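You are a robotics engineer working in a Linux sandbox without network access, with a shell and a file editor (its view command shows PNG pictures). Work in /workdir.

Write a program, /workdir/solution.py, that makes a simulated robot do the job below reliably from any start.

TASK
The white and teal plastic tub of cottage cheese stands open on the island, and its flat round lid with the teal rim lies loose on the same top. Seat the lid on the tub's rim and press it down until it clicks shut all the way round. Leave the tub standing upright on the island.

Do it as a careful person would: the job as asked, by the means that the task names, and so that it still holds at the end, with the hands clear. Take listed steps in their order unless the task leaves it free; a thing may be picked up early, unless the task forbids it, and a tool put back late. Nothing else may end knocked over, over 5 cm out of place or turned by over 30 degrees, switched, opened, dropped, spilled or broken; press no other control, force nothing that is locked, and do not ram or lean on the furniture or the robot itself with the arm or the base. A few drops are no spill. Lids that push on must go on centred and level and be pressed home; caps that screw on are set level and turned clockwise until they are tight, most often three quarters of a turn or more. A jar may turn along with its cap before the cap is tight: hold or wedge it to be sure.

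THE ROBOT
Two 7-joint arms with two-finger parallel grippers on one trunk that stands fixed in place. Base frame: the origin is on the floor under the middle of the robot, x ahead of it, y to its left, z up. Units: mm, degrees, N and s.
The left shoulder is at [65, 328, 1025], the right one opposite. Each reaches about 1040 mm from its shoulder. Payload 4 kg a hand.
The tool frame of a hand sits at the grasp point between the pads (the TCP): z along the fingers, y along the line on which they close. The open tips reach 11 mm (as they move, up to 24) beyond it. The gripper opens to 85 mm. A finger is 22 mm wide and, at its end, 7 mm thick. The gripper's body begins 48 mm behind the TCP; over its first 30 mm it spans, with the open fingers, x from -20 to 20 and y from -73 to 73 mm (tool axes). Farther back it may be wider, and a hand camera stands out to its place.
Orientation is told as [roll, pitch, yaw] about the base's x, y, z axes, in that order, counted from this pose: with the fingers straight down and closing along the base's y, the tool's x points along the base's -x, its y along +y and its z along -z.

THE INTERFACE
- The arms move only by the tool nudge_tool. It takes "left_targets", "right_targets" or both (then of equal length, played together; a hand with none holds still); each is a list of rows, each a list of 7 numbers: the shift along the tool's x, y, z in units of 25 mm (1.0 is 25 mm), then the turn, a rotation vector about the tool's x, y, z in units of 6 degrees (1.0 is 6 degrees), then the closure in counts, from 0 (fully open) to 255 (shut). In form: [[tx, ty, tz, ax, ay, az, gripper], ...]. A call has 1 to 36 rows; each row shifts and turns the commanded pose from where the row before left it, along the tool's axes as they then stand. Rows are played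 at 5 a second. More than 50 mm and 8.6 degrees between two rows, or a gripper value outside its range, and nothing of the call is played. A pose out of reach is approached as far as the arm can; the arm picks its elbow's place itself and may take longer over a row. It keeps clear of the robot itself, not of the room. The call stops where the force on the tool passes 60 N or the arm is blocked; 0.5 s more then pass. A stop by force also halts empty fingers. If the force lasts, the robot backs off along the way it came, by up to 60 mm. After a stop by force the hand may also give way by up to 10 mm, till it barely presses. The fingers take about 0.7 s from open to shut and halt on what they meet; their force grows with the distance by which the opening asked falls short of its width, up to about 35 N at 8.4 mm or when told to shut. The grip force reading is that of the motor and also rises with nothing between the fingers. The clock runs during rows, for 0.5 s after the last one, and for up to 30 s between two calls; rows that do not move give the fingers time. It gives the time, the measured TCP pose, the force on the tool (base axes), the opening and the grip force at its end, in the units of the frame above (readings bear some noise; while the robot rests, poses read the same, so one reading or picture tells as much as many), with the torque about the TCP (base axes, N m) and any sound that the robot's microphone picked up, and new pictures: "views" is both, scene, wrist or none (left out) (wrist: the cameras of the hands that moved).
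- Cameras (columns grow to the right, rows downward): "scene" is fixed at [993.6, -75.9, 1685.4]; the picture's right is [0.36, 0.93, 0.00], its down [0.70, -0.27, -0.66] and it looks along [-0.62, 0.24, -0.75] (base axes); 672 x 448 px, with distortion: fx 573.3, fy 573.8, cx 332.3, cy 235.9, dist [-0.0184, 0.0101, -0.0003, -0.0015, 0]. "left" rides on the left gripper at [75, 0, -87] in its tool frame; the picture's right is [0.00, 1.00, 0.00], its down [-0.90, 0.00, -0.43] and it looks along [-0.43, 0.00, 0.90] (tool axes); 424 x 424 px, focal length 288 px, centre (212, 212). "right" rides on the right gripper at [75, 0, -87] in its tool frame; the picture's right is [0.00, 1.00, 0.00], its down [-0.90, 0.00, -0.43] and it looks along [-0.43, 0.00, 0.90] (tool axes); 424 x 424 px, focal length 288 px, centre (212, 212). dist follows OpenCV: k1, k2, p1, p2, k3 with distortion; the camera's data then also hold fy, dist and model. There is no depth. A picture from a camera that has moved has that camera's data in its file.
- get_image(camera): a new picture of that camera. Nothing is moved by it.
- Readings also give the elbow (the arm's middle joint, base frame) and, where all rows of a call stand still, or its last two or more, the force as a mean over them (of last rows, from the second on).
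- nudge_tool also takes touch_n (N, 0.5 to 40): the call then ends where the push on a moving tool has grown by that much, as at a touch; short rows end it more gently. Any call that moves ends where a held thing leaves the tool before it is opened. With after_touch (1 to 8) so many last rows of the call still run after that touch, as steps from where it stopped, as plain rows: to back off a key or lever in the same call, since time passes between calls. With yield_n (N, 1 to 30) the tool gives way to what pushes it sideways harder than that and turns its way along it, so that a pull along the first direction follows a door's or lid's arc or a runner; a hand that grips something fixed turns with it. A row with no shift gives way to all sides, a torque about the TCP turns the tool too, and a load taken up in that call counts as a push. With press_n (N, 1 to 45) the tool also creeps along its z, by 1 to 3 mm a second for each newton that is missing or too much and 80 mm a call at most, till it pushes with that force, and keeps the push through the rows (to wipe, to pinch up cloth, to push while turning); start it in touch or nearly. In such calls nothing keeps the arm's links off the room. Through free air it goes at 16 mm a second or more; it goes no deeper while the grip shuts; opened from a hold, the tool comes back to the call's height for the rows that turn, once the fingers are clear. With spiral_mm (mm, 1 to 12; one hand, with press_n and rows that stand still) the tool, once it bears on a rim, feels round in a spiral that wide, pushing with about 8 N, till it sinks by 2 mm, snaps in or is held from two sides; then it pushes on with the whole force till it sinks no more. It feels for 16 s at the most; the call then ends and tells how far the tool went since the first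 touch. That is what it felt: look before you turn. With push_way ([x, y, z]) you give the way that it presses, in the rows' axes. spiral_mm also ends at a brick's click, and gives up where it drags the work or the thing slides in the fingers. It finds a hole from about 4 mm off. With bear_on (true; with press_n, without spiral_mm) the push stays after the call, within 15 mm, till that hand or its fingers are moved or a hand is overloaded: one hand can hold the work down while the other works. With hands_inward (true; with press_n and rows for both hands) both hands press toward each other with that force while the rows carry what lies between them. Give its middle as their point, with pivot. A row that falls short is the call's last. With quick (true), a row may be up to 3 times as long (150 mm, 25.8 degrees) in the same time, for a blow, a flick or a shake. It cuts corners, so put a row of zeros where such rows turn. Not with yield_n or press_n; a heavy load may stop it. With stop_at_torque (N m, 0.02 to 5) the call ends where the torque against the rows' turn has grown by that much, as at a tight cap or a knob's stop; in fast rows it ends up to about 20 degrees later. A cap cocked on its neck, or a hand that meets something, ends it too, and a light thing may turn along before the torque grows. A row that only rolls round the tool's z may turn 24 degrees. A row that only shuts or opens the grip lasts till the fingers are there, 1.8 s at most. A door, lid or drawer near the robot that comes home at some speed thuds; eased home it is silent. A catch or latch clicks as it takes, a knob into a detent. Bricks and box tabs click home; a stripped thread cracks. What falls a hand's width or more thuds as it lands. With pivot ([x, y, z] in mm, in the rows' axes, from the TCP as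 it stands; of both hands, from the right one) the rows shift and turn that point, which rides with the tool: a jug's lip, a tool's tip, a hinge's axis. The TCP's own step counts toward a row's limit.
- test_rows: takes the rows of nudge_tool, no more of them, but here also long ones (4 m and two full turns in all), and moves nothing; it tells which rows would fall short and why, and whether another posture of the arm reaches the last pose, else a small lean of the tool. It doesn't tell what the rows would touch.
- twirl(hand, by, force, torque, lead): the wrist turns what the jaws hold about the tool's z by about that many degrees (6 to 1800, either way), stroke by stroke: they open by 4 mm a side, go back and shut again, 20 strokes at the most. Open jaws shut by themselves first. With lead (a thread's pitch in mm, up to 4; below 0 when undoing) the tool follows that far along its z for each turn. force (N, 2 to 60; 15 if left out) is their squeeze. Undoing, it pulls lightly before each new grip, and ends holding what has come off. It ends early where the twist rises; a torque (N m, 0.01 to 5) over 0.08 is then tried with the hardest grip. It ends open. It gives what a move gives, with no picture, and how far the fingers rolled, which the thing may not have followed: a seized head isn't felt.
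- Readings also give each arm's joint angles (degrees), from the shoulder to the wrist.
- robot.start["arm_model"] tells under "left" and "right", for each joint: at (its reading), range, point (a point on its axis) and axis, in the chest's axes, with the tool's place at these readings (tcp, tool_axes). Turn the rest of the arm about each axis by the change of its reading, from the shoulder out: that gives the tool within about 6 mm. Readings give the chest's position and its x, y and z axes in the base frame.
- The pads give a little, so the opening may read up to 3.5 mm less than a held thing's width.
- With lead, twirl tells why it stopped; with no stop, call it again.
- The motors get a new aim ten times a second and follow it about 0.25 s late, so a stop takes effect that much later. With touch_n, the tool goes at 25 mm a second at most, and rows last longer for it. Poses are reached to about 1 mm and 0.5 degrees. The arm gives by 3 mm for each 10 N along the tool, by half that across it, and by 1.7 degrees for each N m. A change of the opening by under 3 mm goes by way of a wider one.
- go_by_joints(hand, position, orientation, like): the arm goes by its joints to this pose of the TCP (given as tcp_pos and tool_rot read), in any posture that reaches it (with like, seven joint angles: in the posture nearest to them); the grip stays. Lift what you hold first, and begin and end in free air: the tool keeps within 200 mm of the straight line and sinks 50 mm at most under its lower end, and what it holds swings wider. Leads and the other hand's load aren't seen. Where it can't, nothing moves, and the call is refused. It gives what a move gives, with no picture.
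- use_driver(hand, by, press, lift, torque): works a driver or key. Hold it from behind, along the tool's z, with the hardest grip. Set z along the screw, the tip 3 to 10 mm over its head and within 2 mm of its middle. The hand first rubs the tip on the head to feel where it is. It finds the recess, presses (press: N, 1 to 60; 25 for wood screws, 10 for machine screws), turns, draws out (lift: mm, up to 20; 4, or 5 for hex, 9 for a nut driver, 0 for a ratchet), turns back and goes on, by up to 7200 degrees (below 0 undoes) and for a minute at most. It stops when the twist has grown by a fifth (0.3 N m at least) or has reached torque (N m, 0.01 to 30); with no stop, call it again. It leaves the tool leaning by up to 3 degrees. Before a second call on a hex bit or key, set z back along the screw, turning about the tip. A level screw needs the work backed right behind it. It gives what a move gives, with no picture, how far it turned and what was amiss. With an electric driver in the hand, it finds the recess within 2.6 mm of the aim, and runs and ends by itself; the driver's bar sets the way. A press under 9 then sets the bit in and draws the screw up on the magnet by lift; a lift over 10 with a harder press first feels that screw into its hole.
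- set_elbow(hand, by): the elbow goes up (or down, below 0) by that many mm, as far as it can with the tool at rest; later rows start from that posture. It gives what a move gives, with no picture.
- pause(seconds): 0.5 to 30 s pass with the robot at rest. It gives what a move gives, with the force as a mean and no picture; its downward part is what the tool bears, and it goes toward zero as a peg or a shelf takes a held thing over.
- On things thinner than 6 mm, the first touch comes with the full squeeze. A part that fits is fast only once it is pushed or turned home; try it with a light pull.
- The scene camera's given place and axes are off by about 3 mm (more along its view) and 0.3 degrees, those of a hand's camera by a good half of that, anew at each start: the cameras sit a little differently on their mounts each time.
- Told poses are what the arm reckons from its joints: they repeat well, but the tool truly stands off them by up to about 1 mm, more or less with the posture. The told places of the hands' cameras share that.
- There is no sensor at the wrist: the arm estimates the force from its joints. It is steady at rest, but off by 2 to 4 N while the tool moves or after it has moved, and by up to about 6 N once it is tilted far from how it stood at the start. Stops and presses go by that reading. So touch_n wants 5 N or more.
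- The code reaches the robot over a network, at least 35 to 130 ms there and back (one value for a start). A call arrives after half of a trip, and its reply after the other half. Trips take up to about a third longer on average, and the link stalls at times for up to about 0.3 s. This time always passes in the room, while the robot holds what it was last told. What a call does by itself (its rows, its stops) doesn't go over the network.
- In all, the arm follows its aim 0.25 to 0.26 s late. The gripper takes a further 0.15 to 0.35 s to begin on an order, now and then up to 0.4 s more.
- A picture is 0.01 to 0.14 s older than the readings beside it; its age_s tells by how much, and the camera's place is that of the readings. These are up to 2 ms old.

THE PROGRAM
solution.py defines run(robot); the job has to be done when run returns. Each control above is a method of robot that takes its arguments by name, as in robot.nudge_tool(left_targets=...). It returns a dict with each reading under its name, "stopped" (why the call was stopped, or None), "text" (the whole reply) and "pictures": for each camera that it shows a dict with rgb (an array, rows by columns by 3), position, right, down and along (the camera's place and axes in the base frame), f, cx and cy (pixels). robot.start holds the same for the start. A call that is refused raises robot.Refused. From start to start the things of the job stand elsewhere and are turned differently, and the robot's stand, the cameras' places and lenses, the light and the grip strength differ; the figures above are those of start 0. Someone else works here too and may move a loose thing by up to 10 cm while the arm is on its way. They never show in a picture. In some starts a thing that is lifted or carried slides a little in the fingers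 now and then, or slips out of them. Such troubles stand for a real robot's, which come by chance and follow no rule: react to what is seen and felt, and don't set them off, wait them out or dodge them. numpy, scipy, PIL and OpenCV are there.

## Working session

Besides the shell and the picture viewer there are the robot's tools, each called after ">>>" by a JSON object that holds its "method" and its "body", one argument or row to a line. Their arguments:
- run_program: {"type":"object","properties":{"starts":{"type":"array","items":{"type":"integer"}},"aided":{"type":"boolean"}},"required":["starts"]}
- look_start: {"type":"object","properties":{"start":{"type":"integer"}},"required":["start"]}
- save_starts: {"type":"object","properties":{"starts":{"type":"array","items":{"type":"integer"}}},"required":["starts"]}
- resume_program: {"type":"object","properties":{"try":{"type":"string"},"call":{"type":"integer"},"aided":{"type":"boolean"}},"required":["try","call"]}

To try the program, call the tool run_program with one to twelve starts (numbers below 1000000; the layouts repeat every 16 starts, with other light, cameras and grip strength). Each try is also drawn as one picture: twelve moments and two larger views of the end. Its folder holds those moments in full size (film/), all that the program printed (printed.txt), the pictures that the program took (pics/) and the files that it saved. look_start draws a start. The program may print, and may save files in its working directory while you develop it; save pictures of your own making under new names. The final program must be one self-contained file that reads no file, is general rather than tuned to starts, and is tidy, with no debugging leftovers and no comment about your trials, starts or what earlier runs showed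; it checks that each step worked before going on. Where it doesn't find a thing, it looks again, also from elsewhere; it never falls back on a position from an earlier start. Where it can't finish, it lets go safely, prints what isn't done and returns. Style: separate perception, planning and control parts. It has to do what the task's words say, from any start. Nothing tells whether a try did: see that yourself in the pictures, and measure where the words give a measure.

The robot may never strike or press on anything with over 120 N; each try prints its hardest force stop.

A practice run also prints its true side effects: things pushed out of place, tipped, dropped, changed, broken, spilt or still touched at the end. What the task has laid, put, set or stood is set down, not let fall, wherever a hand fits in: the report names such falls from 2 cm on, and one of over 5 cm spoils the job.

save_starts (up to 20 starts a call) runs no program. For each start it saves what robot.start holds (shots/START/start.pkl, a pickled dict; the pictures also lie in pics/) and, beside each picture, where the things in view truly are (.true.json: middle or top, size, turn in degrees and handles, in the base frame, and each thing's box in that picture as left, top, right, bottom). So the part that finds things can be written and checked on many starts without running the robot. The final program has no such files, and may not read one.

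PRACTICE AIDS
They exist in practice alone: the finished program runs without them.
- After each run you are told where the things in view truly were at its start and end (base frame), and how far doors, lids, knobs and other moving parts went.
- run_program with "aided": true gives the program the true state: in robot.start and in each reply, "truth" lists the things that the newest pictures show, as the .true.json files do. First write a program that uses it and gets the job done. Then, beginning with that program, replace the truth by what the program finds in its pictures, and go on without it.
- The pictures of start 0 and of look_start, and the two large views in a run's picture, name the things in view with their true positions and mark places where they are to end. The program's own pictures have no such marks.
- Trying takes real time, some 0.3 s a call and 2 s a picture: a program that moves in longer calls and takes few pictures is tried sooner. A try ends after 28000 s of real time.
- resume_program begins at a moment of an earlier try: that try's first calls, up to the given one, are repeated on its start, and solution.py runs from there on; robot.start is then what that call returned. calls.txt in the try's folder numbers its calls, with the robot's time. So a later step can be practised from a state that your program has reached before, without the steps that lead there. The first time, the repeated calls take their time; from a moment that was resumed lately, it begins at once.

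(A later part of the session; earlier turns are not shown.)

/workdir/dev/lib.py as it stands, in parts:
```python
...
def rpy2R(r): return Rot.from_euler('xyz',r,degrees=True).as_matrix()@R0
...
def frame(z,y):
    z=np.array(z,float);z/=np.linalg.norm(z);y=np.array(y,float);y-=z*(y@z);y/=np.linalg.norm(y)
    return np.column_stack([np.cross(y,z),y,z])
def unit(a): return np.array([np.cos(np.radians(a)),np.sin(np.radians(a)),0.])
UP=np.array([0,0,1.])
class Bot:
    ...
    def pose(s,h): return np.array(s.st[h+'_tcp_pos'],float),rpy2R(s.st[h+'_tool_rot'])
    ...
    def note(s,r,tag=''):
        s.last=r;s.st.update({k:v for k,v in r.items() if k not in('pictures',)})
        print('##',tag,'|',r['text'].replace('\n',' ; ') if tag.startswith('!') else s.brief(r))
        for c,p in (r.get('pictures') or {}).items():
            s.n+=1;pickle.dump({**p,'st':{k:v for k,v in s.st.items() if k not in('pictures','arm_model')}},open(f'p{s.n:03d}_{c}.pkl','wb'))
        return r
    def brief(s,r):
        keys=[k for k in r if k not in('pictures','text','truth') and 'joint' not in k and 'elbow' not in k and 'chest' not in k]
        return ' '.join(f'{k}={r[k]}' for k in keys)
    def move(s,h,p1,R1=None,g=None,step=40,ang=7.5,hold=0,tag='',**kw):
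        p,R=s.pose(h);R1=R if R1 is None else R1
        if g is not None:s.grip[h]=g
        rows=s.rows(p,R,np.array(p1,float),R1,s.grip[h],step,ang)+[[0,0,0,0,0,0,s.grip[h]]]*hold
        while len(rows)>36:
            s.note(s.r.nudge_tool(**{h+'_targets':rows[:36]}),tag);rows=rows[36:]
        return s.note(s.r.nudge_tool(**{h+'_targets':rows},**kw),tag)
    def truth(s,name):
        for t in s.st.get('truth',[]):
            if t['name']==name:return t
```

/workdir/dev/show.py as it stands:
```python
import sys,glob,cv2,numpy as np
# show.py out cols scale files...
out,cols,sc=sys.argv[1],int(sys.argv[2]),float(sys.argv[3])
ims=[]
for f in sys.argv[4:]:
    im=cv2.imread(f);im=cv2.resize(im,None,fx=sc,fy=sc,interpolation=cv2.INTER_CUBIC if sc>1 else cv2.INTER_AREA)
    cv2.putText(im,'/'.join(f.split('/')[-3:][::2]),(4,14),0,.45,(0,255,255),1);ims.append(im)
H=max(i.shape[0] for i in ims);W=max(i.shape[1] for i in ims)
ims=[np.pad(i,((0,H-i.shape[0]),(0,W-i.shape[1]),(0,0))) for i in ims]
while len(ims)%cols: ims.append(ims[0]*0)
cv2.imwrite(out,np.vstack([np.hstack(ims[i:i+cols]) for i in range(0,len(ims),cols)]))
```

View /workdir/dev/v.png

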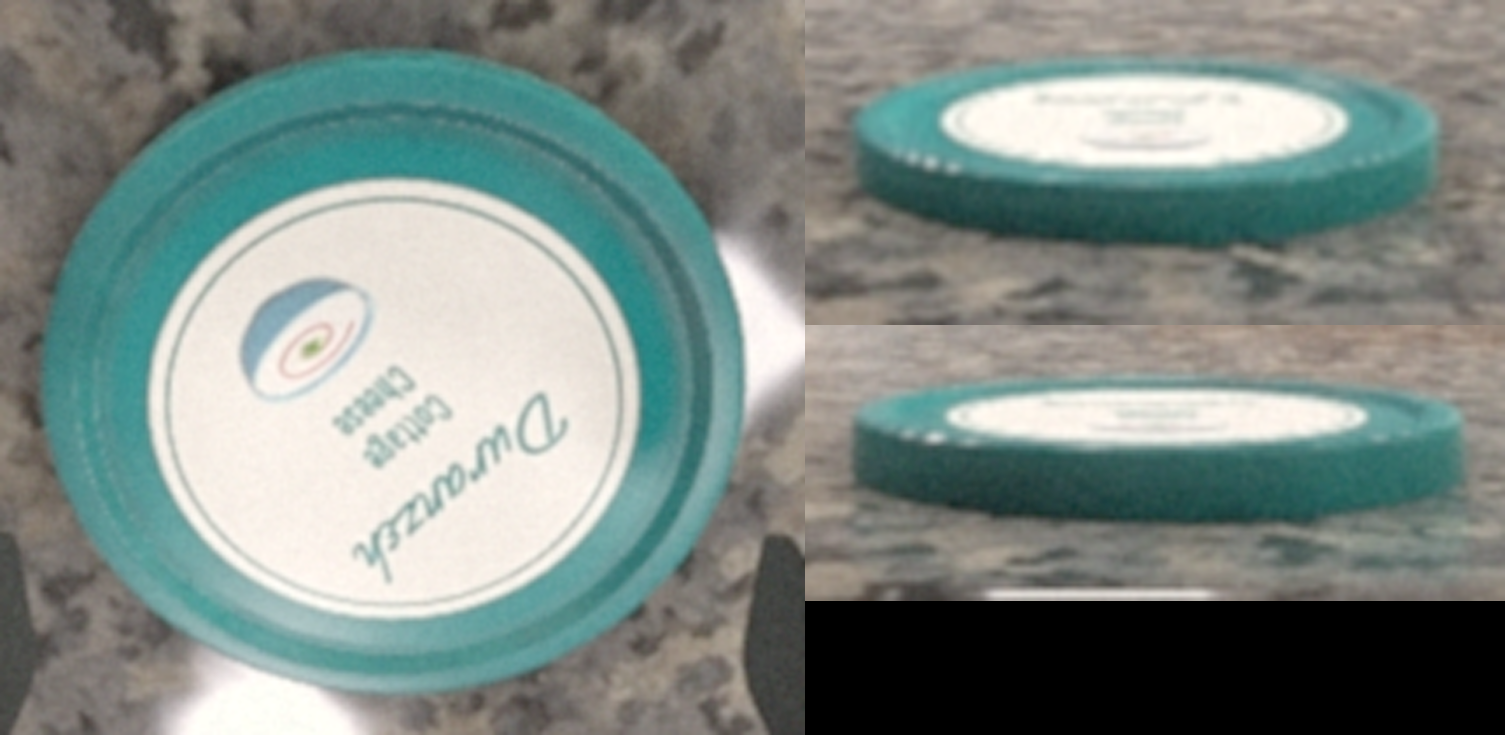

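```bash
cd /workdir; python3 - <<'E'
s=open('dev/lib.py').read()
s=s.replace("""        keys=[k for k in r if k not in('pictures','text','truth') and 'joint' not in k and 'elbow' not in k and 'chest' not in k]
        return ' '.join(f'{k}={r[k]}' for k in keys)""","""        keys=[k for k in r if k not in('pictures','text','truth') and 'joint' not in k and 'elbow' not in k and 'chest' not in k and r[k] is not None and not any(k.startswith(o+'_') for o in s.mute)]
        t=' '.join(f'{k}={r[k]}' for k in keys).replace('left_','L').replace('right_','R').replace(', ',',')
        if r.get('pictures'): t+=' TRUE '+' '.join(f"{q['name']}{q['centre']}t{q['tilt']}" for q in r.get('truth',[]))
        return t""").replace("s.n=0\n","s.n=0;s.mute=[]\n")
open('dev/lib.py','w').write(s)
E
cat > dev/e2.py <<'E'
def run(robot):
    b=Bot(robot);b.mute=['left']
    lid=np.array(b.truth('lid')['centre']);tub=np.array(b.truth('dairy tub')['centre'])
    R=rpy2R([0,0,0])
    p=lid+[-37,0,0];p[2]=927.5
    b.move('right',p+[0,0,40],R,tag='above')
    b.move('right',p,R,step=10,views='wrist',tag='down')
    for g in (8,14,20,28):
        b.move('right',p,R,g=g,hold=4,views='wrist',tag=f'g{g}')
    b.move('right',p+[0,0,40],R,step=10,views='both',tag='lift')
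    b.note(robot.pause(seconds=10))
    b.move('right',p+[0,0,40],R,step=10,views='both',tag='wait')
E
cat dev/lib.py dev/e2.py > solution.py
```

```text
(no output)
```

>>> {"method": "run_program", "body": {
  "starts": [0],
  "aided": true
}}

```text
start 0: the program crashed; ended at 4 s after 2 calls; force stops 0; side effects: none; picture: runs/003_start0/film.png
truly, at the start (base frame, mm): dairy tub middle [709.0, 247.0, 969.0], turned 84.0 degrees; lid middle [643.0, -64.0, 919.0], turned -45.0 degrees
truly, at the end (base frame, mm): dairy tub middle [709.0, 247.0, 969.0], turned 84.0 degrees; lid middle [643.0, -64.0, 919.0], turned -45.0 degrees; island cupboard right door middle [629.0, -122.0, 493.0], turned to 0.0 degrees (shut 0.0, open 95.0)
truly, parts that move: island cupboard right door turns from 0 (shut) to 95 (open) degrees: 0 at the start, 0 to 0 on the way, 0 at the end
## above | t=2.2 Rtcp_pos=[606.3,-63.8,967.6] Rtool_rot=[0.0,0.1,0.1] Rwrist_force=[2.0,1.4,1.1] Rft_torque=[-0.15,0.42,-0.05] Rfinger_gap=85.1 Rgrip_force=0.0
Traceback (most recent call last):
  File "solution.py", line 50, in run
    b.move('right',p,R,step=10,views='wrist',tag='down')
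    ~~~~~~^^^^^^^^^^^^^^^^^^^^^^^^^^^^^^^^^^^^^^^^^^^^^^
  File "solution.py", line 40, in move
    return s.note(s.r.nudge_tool(**{h+'_targets':rows},**kw),tag)
           ~~~~~~^^^^^^^^^^^^^^^^^^^^^^^^^^^^^^^^^^^^^^^^^^^^^^^^
  File "solution.py", line 25, in note
    print('##',tag,'|',r['text'].replace('\n',' ; ') if tag.startswith('!') else s.brief(r))
                                                                                 ~~~~~~~^^^
  File "solution.py", line 32, in brief
    if r.get('pictures'): t+=' TRUE '+' '.join(f"{q['name']}{q['centre']}t{q['tilt']}" for q in r.get('truth',[]))
                                      ~~~~~~~~^^^^^^^^^^^^^^^^^^^^^^^^^^^^^^^^^^^^^^^^^^^^^^^^^^^^^^^^^^^^^^^^^^^^
  File "solution.py", line 32, in <genexpr>
    if r.get('pictures'): t+=' TRUE '+' '.join(f"{q['name']}{q['centre']}t{q['tilt']}" for q in r.get('truth',[]))
                                                                           ~^^^^^^^^
KeyError: 'tilt'
```

```bash
cd /workdir; sed -i "s/for q in r.get('truth',\[\]))/for q in r.get('truth',[]) if q['name'] in ('lid','dairy tub'))/" dev/lib.py; cat dev/lib.py dev/e2.py > solution.py
```

```text
(no output)
```

>>> {"method": "run_program", "body": {
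  "starts": [0],
  "aided": true
}}

```text
start 0: the program ran to its end; ended at 24 s after 9 calls; force stops 0; side effects: none; picture: runs/004_start0/film.png
truly, at the start (base frame, mm): dairy tub middle [709.0, 247.0, 969.0], turned 84.0 degrees; lid middle [643.0, -64.0, 919.0], turned -45.0 degrees
truly, at the end (base frame, mm): dairy tub middle [709.0, 247.0, 969.0], turned 84.0 degrees; lid middle [655.0, -64.0, 919.0], turned -45.0 degrees
truly, parts that move: island cupboard right door turns from 0 (shut) to 95 (open) degrees: 0 at the start, 0 to 0 on the way, 0 at the end
## above | t=2.2 Rtcp_pos=[606.3,-63.8,967.6] Rtool_rot=[0.0,0.1,0.1] Rwrist_force=[2.0,1.4,1.1] Rft_torque=[-0.15,0.42,-0.05] Rfinger_gap=85.1 Rgrip_force=0.0
## down | t=3.8 Rtcp_pos=[605.5,-63.7,927.3] Rtool_rot=[0.0,-0.1,0.0] Rwrist_force=[2.4,0.3,0.8] Rft_torque=[0.04,0.44,-0.02] Rfinger_gap=85.1 Rgrip_force=0.1 TRUE dairy tub[709.0, 247.0, 969.0]t0 lid[643.0, -64.0, 919.0]t0
## g8 | t=5.3 Rtcp_pos=[606.3,-64.0,927.0] Rtool_rot=[0.0,-0.1,0.0] Rwrist_force=[1.6,0.9,1.1] Rmean force=[1.66,0.85,1.01] Rft_torque=[-0.11,0.32,0.0] Rfinger_gap=85.1 Rgrip_force=0.1 TRUE dairy tub[709.0, 247.0, 969.0]t0 lid[643.0, -64.0, 919.0]t0
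## g14 | t=6.9 Rtcp_pos=[606.0,-64.0,927.9] Rtool_rot=[0.0,-0.1,0.0] Rwrist_force=[1.3,0.8,0.9] Rmean force=[1.37,0.9,0.89] Rft_torque=[-0.03,0.2,-0.13] Rfinger_gap=80.3 Rgrip_force=0.1 TRUE dairy tub[709.0, 247.0, 969.0]t0 lid[645.0, -65.0, 919.0]t0
## g20 | t=8.5 Rtcp_pos=[605.6,-64.1,927.9] Rtool_rot=[0.0,0.3,0.1] Rwrist_force=[2.1,-0.2,2.6] Rmean force=[1.74,0.44,1.87] Rft_torque=[0.01,0.19,-0.1] Rfinger_gap=78.3 Rgrip_force=1.2 TRUE dairy tub[709.0, 247.0, 969.0]t0 lid[646.0, -64.0, 919.0]t0
## g28 | t=11.2 Rtcp_pos=[606.5,-63.4,928.6] Rtool_rot=[0.0,-0.2,-0.3] Rwrist_force=[1.6,-1.4,3.7] Rmean force=[1.28,-0.59,2.88] Rft_torque=[0.2,0.33,-0.09] Rfinger_gap=76.3 Rgrip_force=0.2 TRUE dairy tub[709.0, 247.0, 969.0]t0 lid[655.0, -64.0, 919.0]t0
## lift | t=12.5 Rtcp_pos=[605.8,-65.3,966.0] Rtool_rot=[0.2,0.1,0.2] Rwrist_force=[1.0,-0.9,-1.0] Rft_torque=[0.11,0.21,-0.22] Rfinger_gap=76.3 Rgrip_force=0.1 TRUE dairy tub[709.0, 247.0, 969.0]t0 lid[655.0, -64.0, 919.0]t0
##  | t=23.1 Rtcp_pos=[605.8,-65.5,965.5] Rtool_rot=[0.2,0.1,0.2] Rwrist_force=[0.9,-0.7,-0.4] Rmean force=[0.96,-0.76,-0.43] Rft_torque=[0.05,0.17,-0.2] Rfinger_gap=76.3 Rgrip_force=0.1
## wait | t=24.0 Rtcp_pos=[606.1,-64.4,967.2] Rtool_rot=[-0.4,-0.1,-0.3] Rwrist_force=[0.2,-0.7,-0.2] Rft_torque=[0.05,0.13,-0.09] Rfinger_gap=76.3 Rgrip_force=0.0 TRUE dairy tub[709.0, 247.0, 969.0]t0 lid[655.0, -64.0, 919.0]t0
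```

```bash
cd /workdir; cat > dev/geo.py <<'E'
import numpy as np,cv2,pickle,json
def load(path):
    if path.endswith('.pkl'): return pickle.load(open(path,'rb'))
    p=json.load(open(path.replace('.png','.json')));p['rgb']=cv2.imread(path)[:,:,::-1].copy()
    for k in('position','right','down','along'):p[k]=np.array(p[k])
    return p
def proj(p,X):
    d=X-p['position'];z=d@p['along'];x=d@p['right']/z;y=d@p['down']/z
    if 'dist' in p:
        k1,k2,p1,p2,k3=p['dist'];r=x*x+y*y;s=1+k1*r+k2*r*r+k3*r**3
        x,y=x*s+2*p1*x*y+p2*(r+2*x*x),y*s+p1*(r+2*y*y)+2*p2*x*y
    return np.stack([p['cx']+p['f']*x,p['cy']+p.get('fy',p['f'])*y],-1),z
def top(p,c,half,res,z):
    g=np.arange(-half,half+1e-6,res);X=np.stack([c[0]-g[:,None]+0*g[None],c[1]-g[None]+0*g[:,None],z+0*g[None]*g[:,None]],-1)
    uv,zz=proj(p,X);uv[zz<=0]=-9
    return cv2.remap(p['rgb'],uv[...,0].astype('f4'),uv[...,1].astype('f4'),cv2.INTER_LINEAR)
E
python3 - <<'E'
import sys;sys.path.insert(0,'dev')
from geo import *
rows=[]
for s in (0,4,8,1):
    d=pickle.load(open(f'shots/{s}/start.pkl','rb'))['pictures']
    ims=[]
    for c in('scene','left','right'):
        im=top(d[c],(600,50),500,2.5,914)[:,:,::-1].copy()
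        for k in range(0,401,40): im[k,::4]=(0,255,255);im[::4,k]=(0,255,255)
        ims.append(im)
    rows.append(np.hstack(ims))
cv2.imwrite('dev/v.png',np.vstack(rows))
E
```

```text
(no output)
```

View /workdir/dev/v.png

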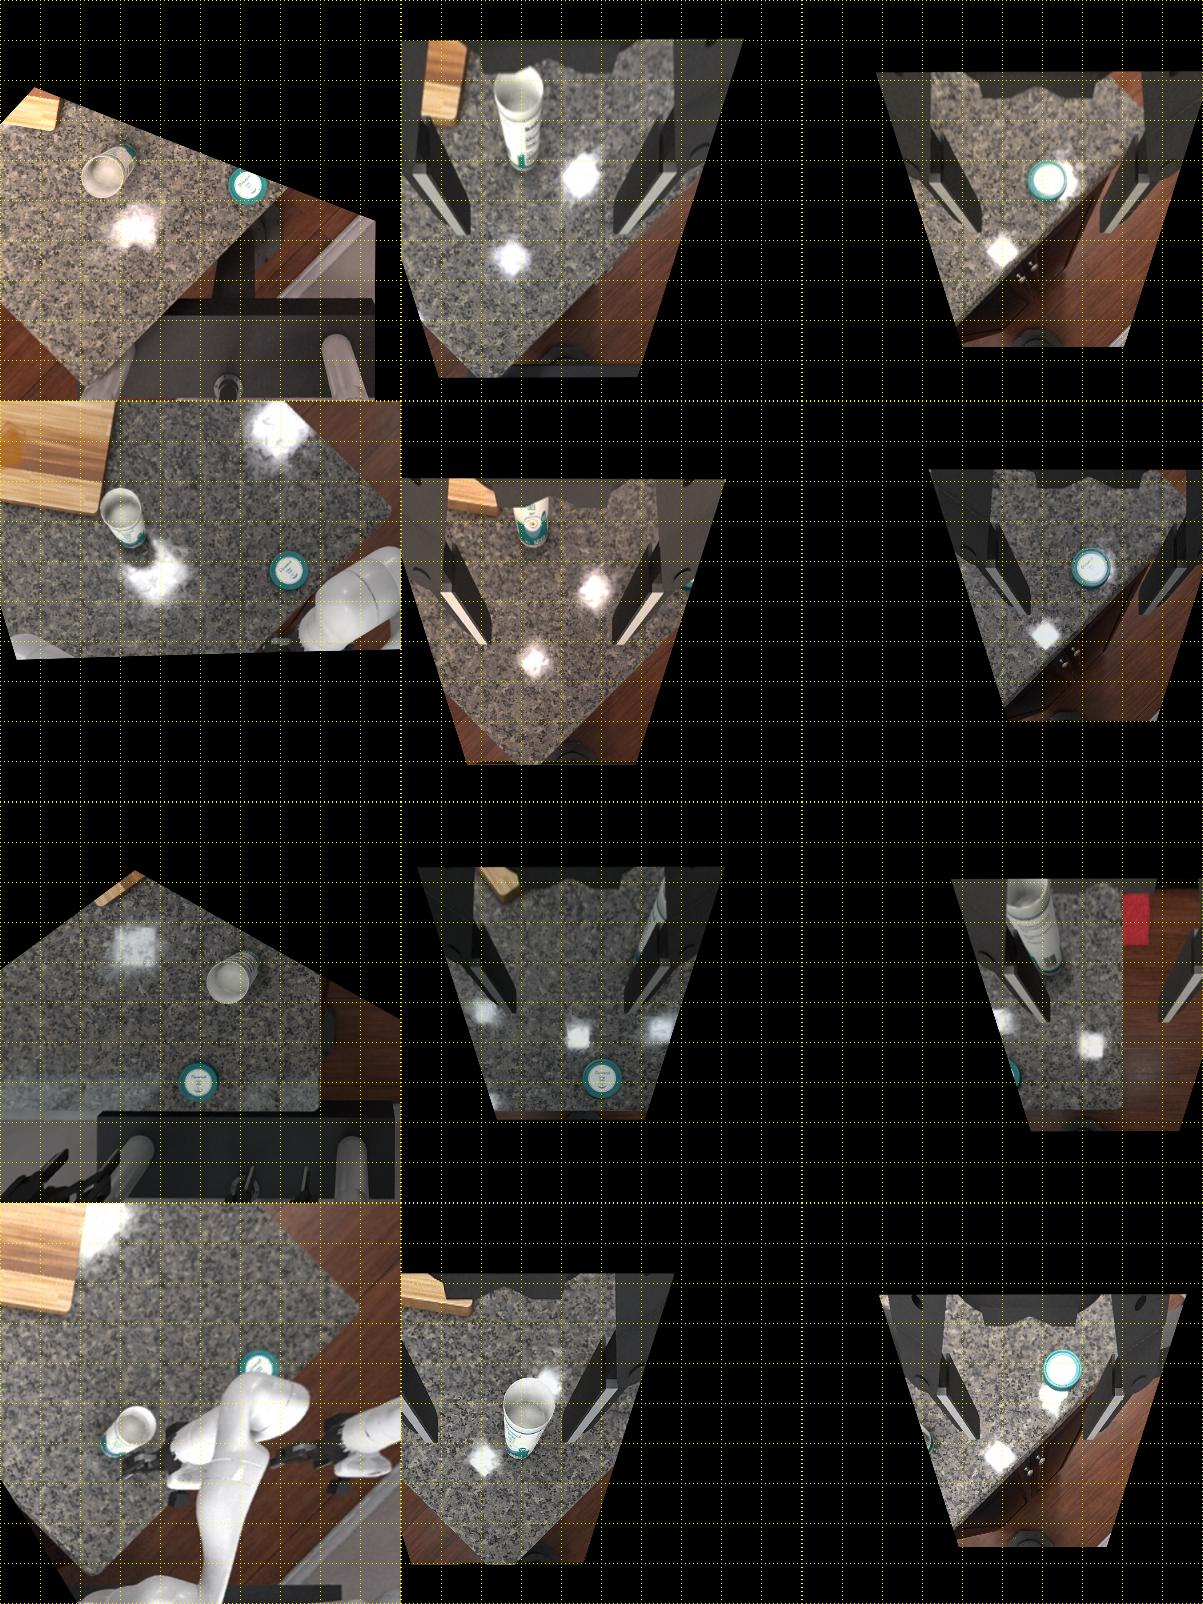

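```bash
cd /workdir; python3 - <<'E'
import sys;sys.path.insert(0,'dev')
from geo import *
n=np.array([1,1,0])/2**.5;t=np.array([-1,1,0])/2**.5
for f in('runs/002_start0/pics/001_right.png','runs/002_start0/pics/002_right.png','runs/002_start0/pics/003_right.png','runs/002_start0/pics/006_right.png'):
    p=load(f);lid=np.array([643,-64,914.])
    for d in np.arange(-90,-70,1.):
        X=lid+n*d+t*np.arange(-40,20,1.)[:,None];uv,_=proj(p,X)
        v=cv2.remap(p['rgb'],uv[None,:,0].astype('f4'),uv[None,:,1].astype('f4'),1)[0].mean(0)
        print(int(d),v.astype(int),end=' ')
    print()
E
cat > dev/e3.py <<'E'
def tilted(head,tilt):
    n=unit(head);return frame(n*np.sin(np.radians(tilt))-UP*np.cos(np.radians(tilt)),np.cross(UP,n))
def run(robot):
    b=Bot(robot);b.mute=['left']
    lid=np.array(b.truth('lid')['centre']);tub=np.array(b.truth('dairy tub')['centre'])
    n=unit(45);R=tilted(45,15)
    tip=lid+n*8;tip[2]=923.5
    p=tip-R[:,2]*24+R[:,0]*-11
    b.move('right',p+[0,0,50],R,g=255,tag='above')
    b.move('right',p+[0,0,8],R,step=15,views='wrist',tag='near')
    b.move('right',p+[0,0,-8],R,step=2,touch_n=6,views='wrist',tag='touch')
    p,_=b.pose('right')
    b.move('right',p-n*60,R,step=5,views='wrist',press_n=7,push_way=[float(v) for v in R.T@-UP],tag='drag')
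    p,_=b.pose('right')
    b.move('right',p+UP*50,R,step=15,views='wrist',tag='up')
    lid=np.array(b.truth('lid')['centre'])
    Rg=frame(n,UP)
    b.move('right',lid-n*130+UP*100,Rg,g=150,views='both',tag='!turn')
    pg=lid-n*(49-12+24);pg[2]=918.7
    b.move('right',pg-n*40,Rg,step=20,views='wrist',tag='level')
    b.move('right',pg,Rg,step=8,views='wrist',tag='in')
    b.move('right',pg,Rg,g=255,hold=5,views='wrist',tag='grip')
    b.move('right',pg+UP*20,Rg,step=5,views='wrist',tag='lift')
    b.move('right',pg+UP*160,Rg,step=20,views='both',tag='!lift')
E
cat dev/lib.py dev/e3.py > solution.py
```

```text
-90 [95 57 43] -89 [93 56 42] -88 [90 55 42] -87 [89 55 41] -86 [90 55 41] -85 [92 56 42] -84 [93 56 43] -83 [92 56 42] -82 [91 55 41] -81 [92 56 42] -80 [91 56 44] -79 [100  74  64] -78 [96 83 75] -77 [94 86 79] -76 [101  94  86] -75 [92 85 77] -74 [95 86 79] -73 [101  91  84] -72 [105  96  87] -71 [109  99  90] 
-90 [90 54 40] -89 [89 53 39] -88 [92 55 40] -87 [92 55 40] -86 [90 53 39] -85 [91 53 39] -84 [91 54 40] -83 [91 54 40] -82 [94 56 41] -81 [96 57 42] -80 [95 56 42] -79 [90 56 44] -78 [98 82 75] -77 [73 67 61] -76 [80 74 68] -75 [77 70 64] -74 [79 72 66] -73 [83 76 69] -72 [86 78 71] -71 [89 80 73] 
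-90 [58 53 48] -89 [59 53 49] -88 [60 54 50] -87 [62 56 51] -86 [70 65 59] -85 [83 77 71] -84 [90 85 79] -83 [89 83 77] -82 [80 74 68] -81 [78 72 66] -80 [89 82 76] -79 [99 92 86] -78 [101  94  88] -77 [98 90 84] -76 [98 89 82] -75 [103  94  85] -74 [108  98  89] -73 [111 101  93] -72 [113 103  94] -71 [110 101  92] 
-90 [97 90 84] -89 [115 108 101] -88 [124 117 110] -87 [113 106  99] -86 [99 93 85] -85 [89 83 76] -84 [91 86 78] -83 [94 90 82] -82 [97 94 86] -81 [100  97  89] -80 [103  99  91] -79 [105 101  93] -78 [102  99  91] -77 [99 97 89] -76 [95 93 85] -75 [91 90 82] -74 [90 89 82] -73 [89 88 81] -72 [89 89 81] -71 [90 89 82] 
```

>>> {"method": "run_program", "body": {
  "starts": [0],
  "aided": true
}}

```text
start 0: the program ran to its end; ended at 23 s after 11 calls; force stops 0; side effects: yoghurt tub/cap is still touched; picture: runs/005_start0/film.png
truly, at the start (base frame, mm): dairy tub middle [709.0, 247.0, 969.0], turned 84.0 degrees; lid middle [643.0, -64.0, 919.0], turned -45.0 degrees
truly, at the end (base frame, mm): dairy tub middle [709.0, 247.0, 969.0], turned 84.0 degrees; lid middle [611.0, -97.0, 1077.0], turned -45.0 degrees
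truly, parts that move: island cupboard right door turns from 0 (shut) to 95 (open) degrees: 0 at the start, 0 to 0 on the way, 0 at the end
.4, 1238.7] ; left_tool_rot: [-0.1, 0.0, 0.1] ; left_wrist_force: [-0.7, -0.6, -1.1] ; left_ft_torque: [0.02, -0.07, -0.2] ; left_finger_gap: 85.1 ; left_grip_force: 0.1 ; left_joint angles: [107.3, -12.4, 62.9, 74.8, 11.7, 110.5, 139.1] ; left_elbow: [93.9, 407.9, 1436.9] ; right_tcp_pos: [518.8, -187.4, 1018.5] ; right_tool_rot: [90.1, 0.0, -44.9] ; right_wrist_force: [3.7, 1.6, -0.7] ; right_ft_torque: [0.19, -0.02, 0.09] ; right_finger_gap: 34.8 ; right_grip_force: 0.0 ; right_joint angles: [-63.1, 80.6, -75.7, 141.8, 28.6, -36.6, 152.0] ; right_elbow: [238.0, -703.9, 1099.9] ; right joints allow a turn about the tool's z of: [360.0, -70.0] ; chest position: [0.0, -0.3, 1025.0] ; chest axes: [[1.0, 0.0, 0.0], [0.0, 1.0, 0.0], [0.0, 0.0, 1.0]]
## level | t=15.6 Rtcp_pos=[539.8,-167.7,918.7] Rtool_rot=[90.1,-0.1,-44.9] Rwrist_force=[2.4,1.5,-0.7] Rft_torque=[0.14,0.03,0.16] Rfinger_gap=34.8 Rgrip_force=0.0 TRUE dairy tub[709.0, 247.0, 969.0]t0 lid[611.0, -96.0, 919.0]t0
## in | t=17.4 Rtcp_pos=[568.0,-139.6,918.8] Rtool_rot=[90.1,-0.1,-45.4] Rwrist_force=[2.4,1.1,-0.3] Rft_torque=[0.0,0.03,-0.05] Rfinger_gap=34.8 Rgrip_force=0.0 TRUE dairy tub[709.0, 247.0, 969.0]t0 lid[611.0, -96.0, 919.0]t0
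## grip | t=19.2 Rtcp_pos=[567.3,-138.5,919.0] Rtool_rot=[90.2,0.1,-44.9] Rwrist_force=[2.5,1.5,1.6] Rmean force=[2.75,1.49,0.82] Rft_torque=[0.16,-0.08,0.02] Rfinger_gap=9.7 Rgrip_force=34.8 TRUE dairy tub[709.0, 247.0, 969.0]t0 lid[611.0, -96.0, 919.0]t0
## lift | t=20.7 Rtcp_pos=[568.5,-139.3,938.5] Rtool_rot=[89.5,0.0,-44.9] Rwrist_force=[3.0,0.9,-1.7] Rft_torque=[0.3,-0.01,0.14] Rfinger_gap=9.2 Rgrip_force=34.8 TRUE dairy tub[709.0, 247.0, 969.0]t0 lid[612.0, -97.0, 937.0]t2
## !lift | t: 22.9 ; left_tcp_pos: [312.0, 211.3, 1238.7] ; left_tool_rot: [0.0, 0.0, 0.1] ; left_wrist_force: [0.2, -0.6, -1.4] ; left_ft_torque: [0.05, -0.02, -0.15] ; left_finger_gap: 85.1 ; left_grip_force: 0.0 ; left_joint angles: [107.3, -12.4, 62.9, 74.8, 11.7, 110.5, 139.1] ; left_elbow: [93.9, 407.9, 1436.9] ; right_tcp_pos: [567.5, -139.2, 1078.7] ; right_tool_rot: [89.9, 0.3, -45.0] ; right_wrist_force: [4.0, 1.1, -1.6] ; right_ft_torque: [0.29, 0.02, 0.13] ; right_finger_gap: 9.2 ; right_grip_force: 34.6 ; right_joint angles: [-52.8, 66.4, -79.4, 134.0, 22.0, -38.7, 140.2] ; right_elbow: [283.1, -641.0, 1198.9] ; right joints allow a turn about the tool's z of: [360.0, -90.0] ; chest position: [0.0, -0.3, 1025.0] ; chest axes: [[1.0, 0.0, 0.0], [0.0, 1.0, 0.0], [0.0, 0.0, 1.0]]
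```

```bash
cd /workdir; head -5 runs/005_start0/printed.txt; python3 dev/show.py dev/v.png 4 0.9 $(ls runs/005_start0/pics/*.png | grep -v scene | grep -v 000_) $(ls runs/005_start0/pics/*scene.png | tail -1)
```

```text
## above | t=2.7 Rtcp_pos=[652.3,-54.6,999.9] Rtool_rot=[0.3,-15.1,45.0] Rwrist_force=[1.7,0.1,-0.9] Rft_torque=[-0.02,0.26,-0.1] Rfinger_gap=0.0 Rgrip_force=27.7
## near | t=3.9 Rtcp_pos=[651.1,-55.6,957.3] Rtool_rot=[-0.3,-15.2,45.1] Rwrist_force=[1.6,1.4,1.0] Rft_torque=[-0.12,0.46,-0.05] Rfinger_gap=0.0 Rgrip_force=28.0 TRUE dairy tub[709.0, 247.0, 969.0]t0 lid[643.0, -64.0, 919.0]t0
## touch | stopped=stopped in row 7 (right hand): the force on the tool changed by as much as was asked; the commanded pose now lies on the row's line,as far along as the tool got t=5.8 Rtcp_pos=[651.9,-55.4,949.8] Rtool_rot=[-0.2,-14.7,45.1] Rwrist_force=[0.7,1.4,2.0] Rft_torque=[-0.21,0.23,-0.06] Rfinger_gap=0.0 Rgrip_force=25.2 stopped in row 7 (right hand)=the force on the tool changed by as much as was asked; the commanded pose now lies on the row's line,as far along as the tool got TRUE dairy tub[709.0, 247.0, 969.0]t0 lid[644.0, -63.0, 919.0]t0
## drag | t=8.8 Rtcp_pos=[610.0,-96.5,949.7] Rtool_rot=[0.1,-15.3,44.9] Rwrist_force=[3.4,0.3,7.1] Rft_torque=[0.14,0.38,0.02] Rfinger_gap=0.0 Rgrip_force=24.7 TRUE dairy tub[709.0, 247.0, 969.0]t0 lid[611.0, -96.0, 919.0]t0
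## up | t=10.2 Rtcp_pos=[609.8,-97.1,995.0] Rtool_rot=[0.0,-14.6,45.0] Rwrist_force=[0.9,0.9,-0.6] Rft_torque=[-0.14,0.23,-0.16] Rfinger_gap=0.0 Rgrip_force=28.4 TRUE dairy tub[709.0, 247.0, 969.0]t0 lid[611.0, -96.0, 919.0]t0
```

View /workdir/dev/v.png

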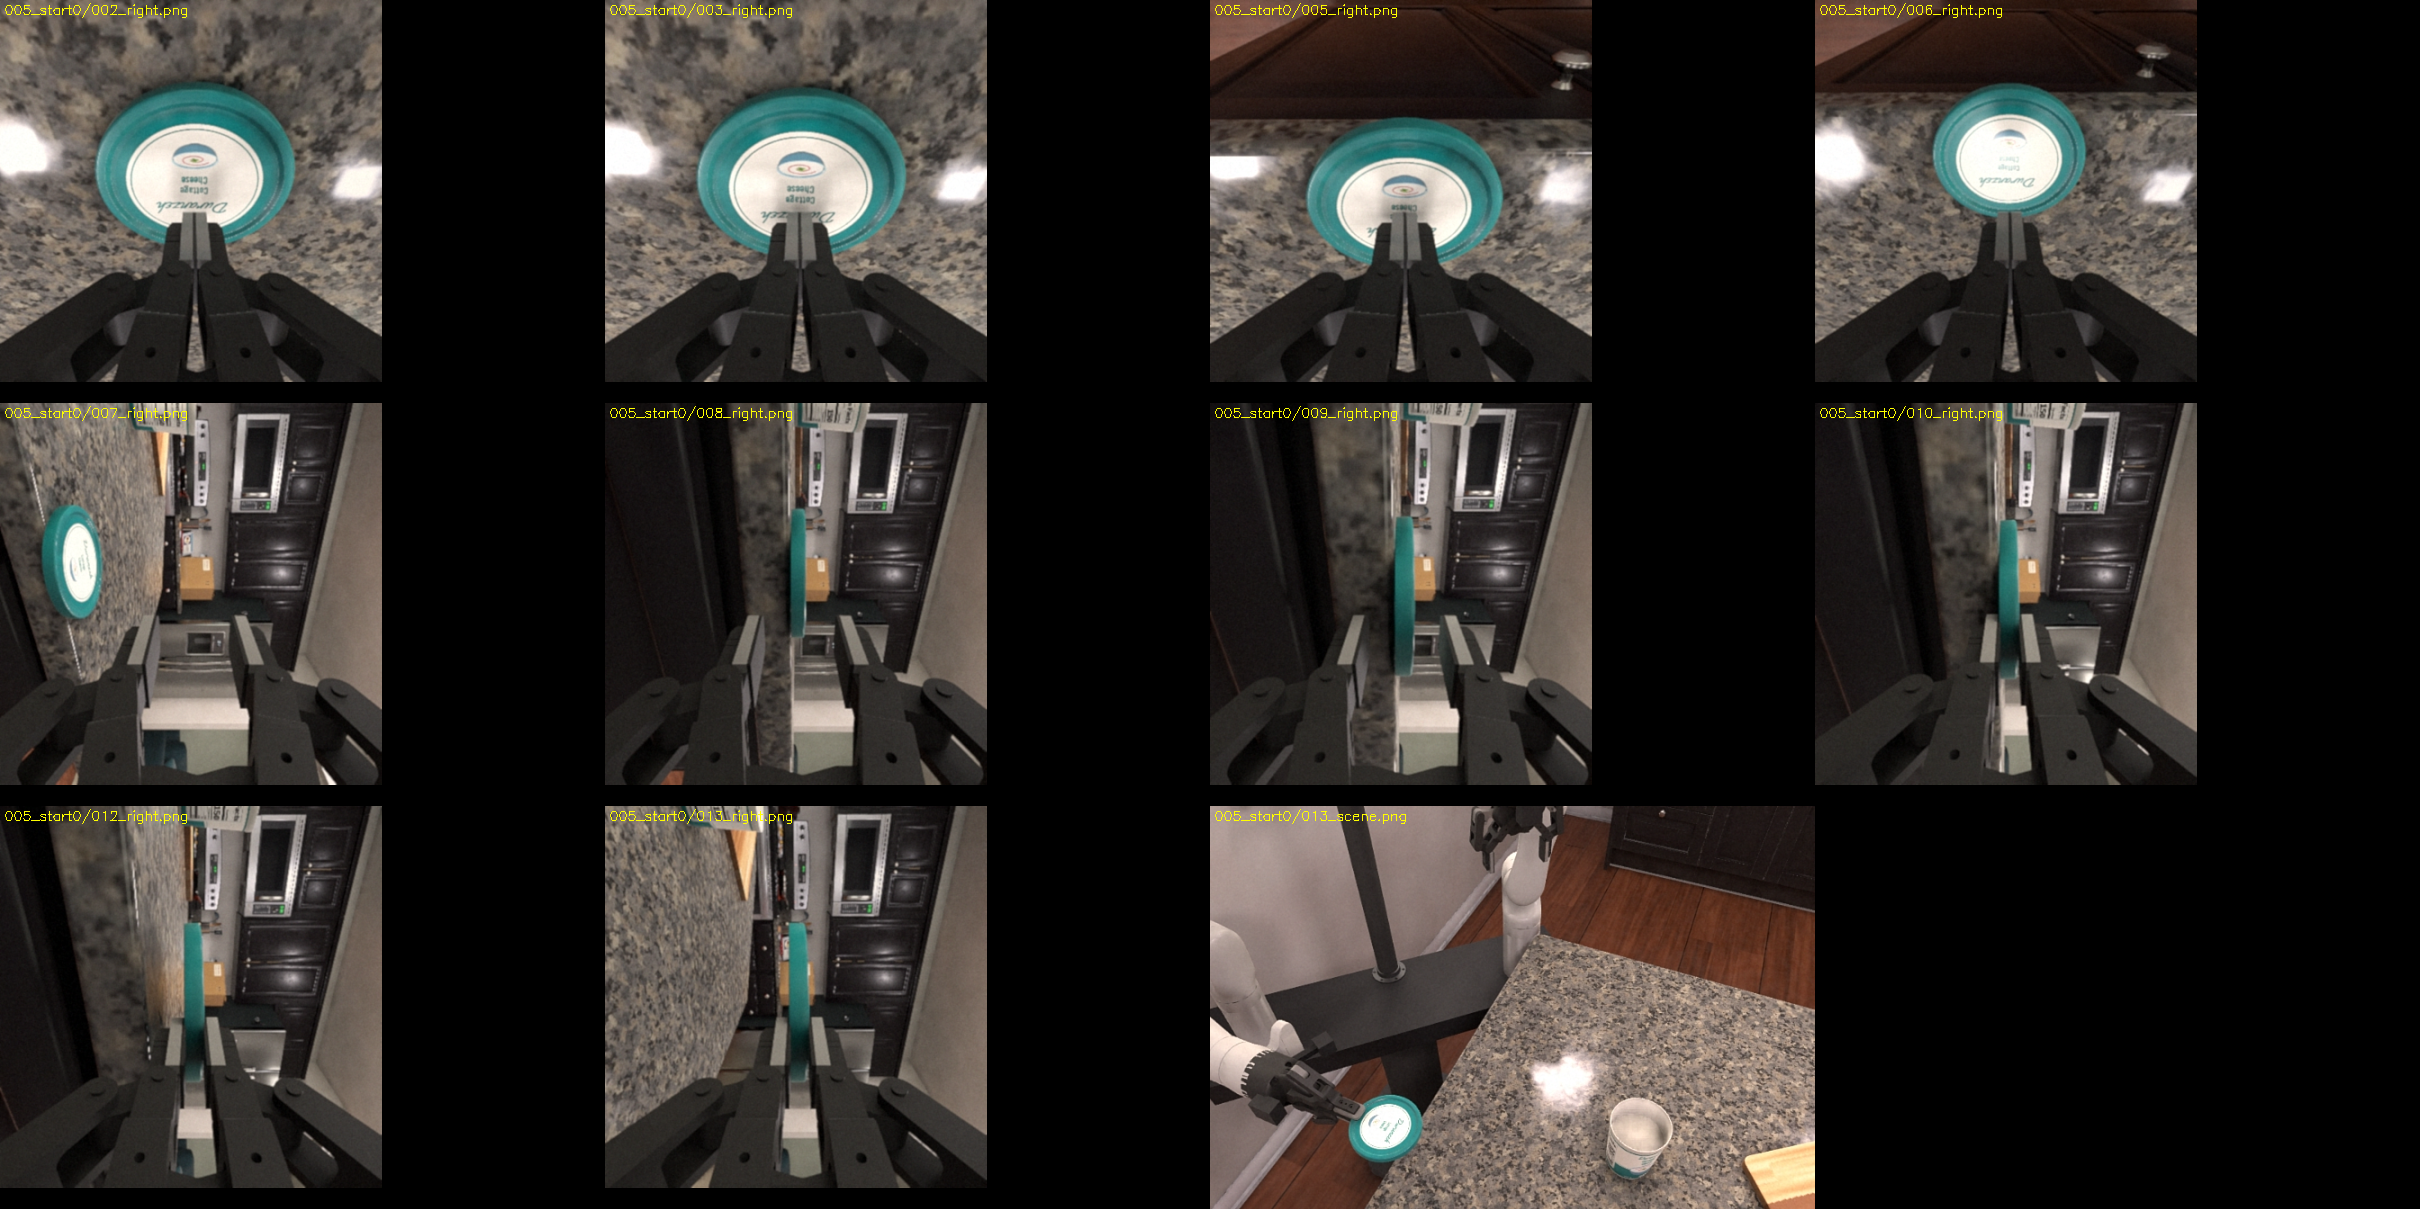

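```bash
cd /workdir; cat > dev/e4.py <<'E'
def run(robot):
    b=Bot(robot);b.grip['right']=255
    n=unit(45);Rg=frame(n,UP)
    b.mute=['left']
    b.move('right',[500,0,1080],Rg,tag='go')
    R=Rg@Rot.from_euler('z',90,degrees=True).as_matrix()
    b.move('right',[500,0,1080],R,tag='roll')
    R=Rg@Rot.from_euler('z',179,degrees=True).as_matrix()
    b.move('right',[500,0,1050],R,tag='roll')
    b.mute=['right']
    b.move('left',[545,60,1150],rpy2R([0,0,-20]),views='both',tag='look')
    b.move('left',[545,60,1100],rpy2R([0,0,-20]),views='both',tag='look')
    b.move('left',[500,80,1100],rpy2R([0,-20,-20]),views='both',tag='look')
E
cat dev/lib.py dev/e4.py > solution.py
```

```text
(no output)
```

>>> {"method": "resume_program", "body": {
  "try": "runs/005_start0",
  "call": 11,
  "aided": true
}}

```text
start 0: the program ran to its end; ended at 36 s after 6 calls; force stops 0; side effects: yoghurt tub/cap is still touched; picture: runs/006_start0/film.png
truly, at the start (base frame, mm): dairy tub middle [709.0, 247.0, 969.0], turned 84.0 degrees; lid middle [643.0, -64.0, 919.0], turned -45.0 degrees
truly, at the end (base frame, mm): dairy tub middle [709.0, 247.0, 969.0], turned 84.0 degrees; lid middle [543.0, 43.0, 1051.0], turned 135.0 degrees
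truly, parts that move: island cupboard right door turns from 0 (shut) to 95 (open) degrees: 0 at the start, 0 to 0 on the way, 0 at the end
## go | t=24.3 Rtcp_pos=[500.8,-0.1,1079.1] Rtool_rot=[89.9,-0.1,-45.1] Rwrist_force=[3.3,2.2,-0.4] Rft_torque=[0.3,0.1,0.06] Rfinger_gap=9.2 Rgrip_force=34.7
## roll | t=27.5 Rtcp_pos=[500.1,0.4,1080.4] Rtool_rot=[131.6,89.8,-3.3] Rwrist_force=[3.5,2.8,-2.3] Rft_torque=[0.35,-0.02,-0.08] Rfinger_gap=9.2 Rgrip_force=35.1
## roll | t=30.5 Rtcp_pos=[500.6,0.3,1050.1] Rtool_rot=[-89.9,1.1,134.8] Rwrist_force=[4.0,2.2,-0.3] Rft_torque=[0.12,0.06,0.29] Rfinger_gap=9.2 Rgrip_force=34.5
## look | t=33.6 Ltcp_pos=[545.7,61.3,1150.0] Ltool_rot=[0.0,0.0,-19.6] Lwrist_force=[-0.4,-1.2,-0.5] Lft_torque=[0.04,-0.01,-0.05] Lfinger_gap=85.1 Lgrip_force=0.1 TRUE dairy tub[709.0, 247.0, 969.0]t0 lid[543.0, 43.0, 1051.0]t178
## look | t=34.7 Ltcp_pos=[544.4,58.7,1100.3] Ltool_rot=[0.0,-0.1,-20.2] Lwrist_force=[0.3,-1.9,-1.4] Lft_torque=[0.14,0.12,-0.2] Lfinger_gap=85.1 Lgrip_force=0.0 TRUE dairy tub[709.0, 247.0, 969.0]t0 lid[543.0, 43.0, 1051.0]t178
## look | t=36.0 Ltcp_pos=[499.8,80.6,1099.7] Ltool_rot=[-0.3,-19.9,-20.0] Lwrist_force=[-0.6,-1.6,-1.8] Lft_torque=[0.13,-0.13,-0.16] Lfinger_gap=85.1 Lgrip_force=0.1 TRUE dairy tub[709.0, 247.0, 969.0]t0 lid[543.0, 43.0, 1051.0]t178
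```

```bash
cd /workdir; python3 dev/show.py dev/v.png 3 1.4 $(ls runs/006_start0/pics/*left.png | tail -3)
```

```text
(no output)
```

View /workdir/dev/v.png

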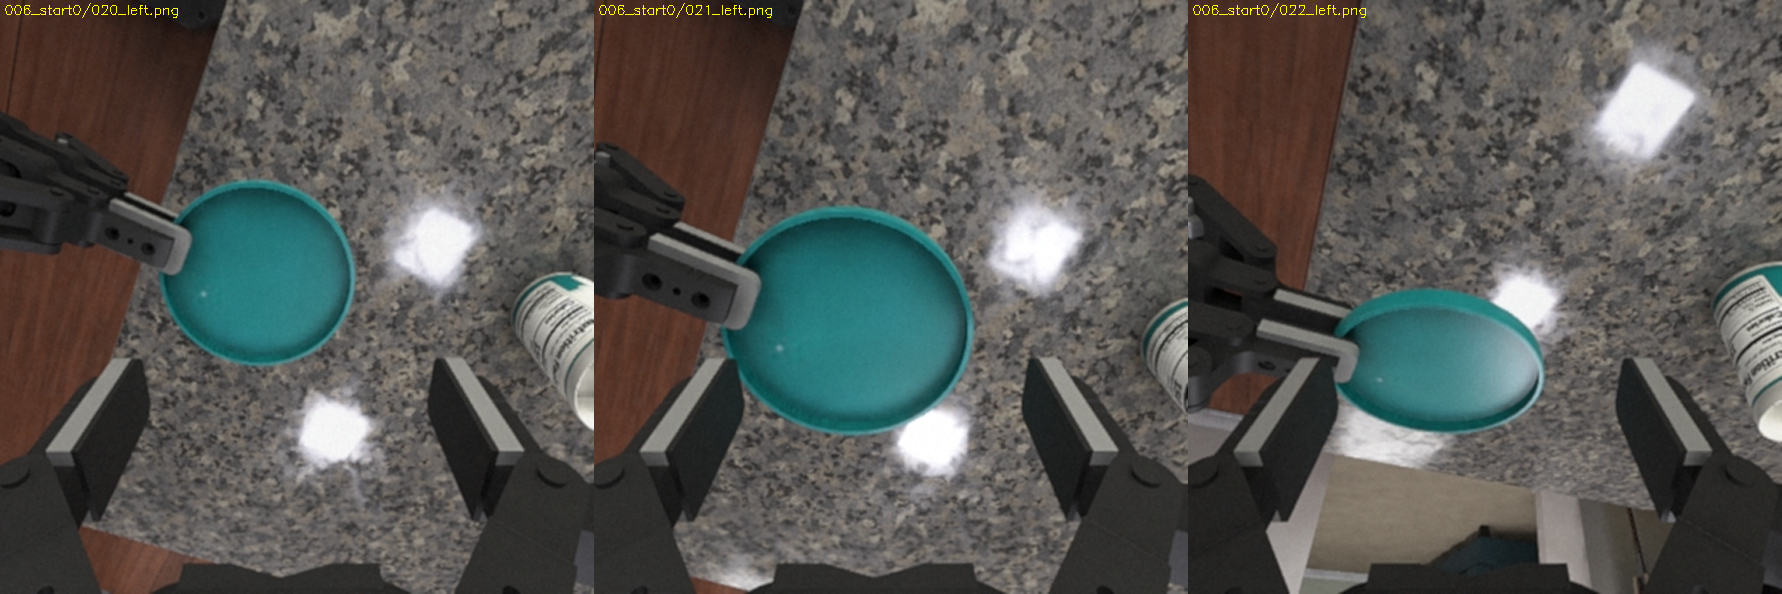

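```bash
cd /workdir; cat >> dev/lib.py <<'E'
def tilted(head,tilt):
    n=unit(head);return frame(n*np.sin(np.radians(tilt))-UP*np.cos(np.radians(tilt)),np.cross(UP,n))
def side(head,down):
    n=unit(head);return frame(n*np.cos(np.radians(down))-UP*np.sin(np.radians(down)),UP)
E
cat > dev/e5.py <<'E'
def run(robot):
    b=Bot(robot);b.grip['right']=255
    tub=np.array([709,247,1023.3]);n=unit(45)
    b.mute=['right']
    b.move('left',tub+unit(135)*110+UP*70,tilted(-45,35),views='wrist',tag='look')
    b.mute=['left']
    R=side(45,9)
    c=tub+n*1+UP*6.8
    def look():
        r=robot.get_image(camera='left');b.st['truth']=r['truth'];q=b.truth('lid');print('   lid',q['centre'],q['tilt'],'tub',b.truth('dairy tub')['centre']);return np.array(q['centre'])
    p=c-R[:,2]*61+UP*2
    b.move('right',p+UP*25,R,tag='over')
    l=look();p+=c+UP*25-l
    b.move('right',p+UP*10,R,step=4,tag='over');look()
    b.move('right',p,R,step=3,tag='down');look()
    b.move('right',p,R,g=210,hold=5,tag='open');look()
    b.move('right',p-n*5,R,step=2,tag='back');look()
    b.move('right',p-n*10,R,step=2,tag='back');look()
    b.move('right',p-n*15,R,step=2,tag='back');look()
    b.move('right',p-n*40,R,step=5,tag='back');look()
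    b.move('right',p-n*150+UP*40,R,tag='back');look()
    b.mute=['right']
    b.move('left',tub+unit(135)*110+UP*70,tilted(-45,65),views='both',tag='look')
E
cat dev/lib.py dev/e5.py > solution.py
```

```text
(no output)
```

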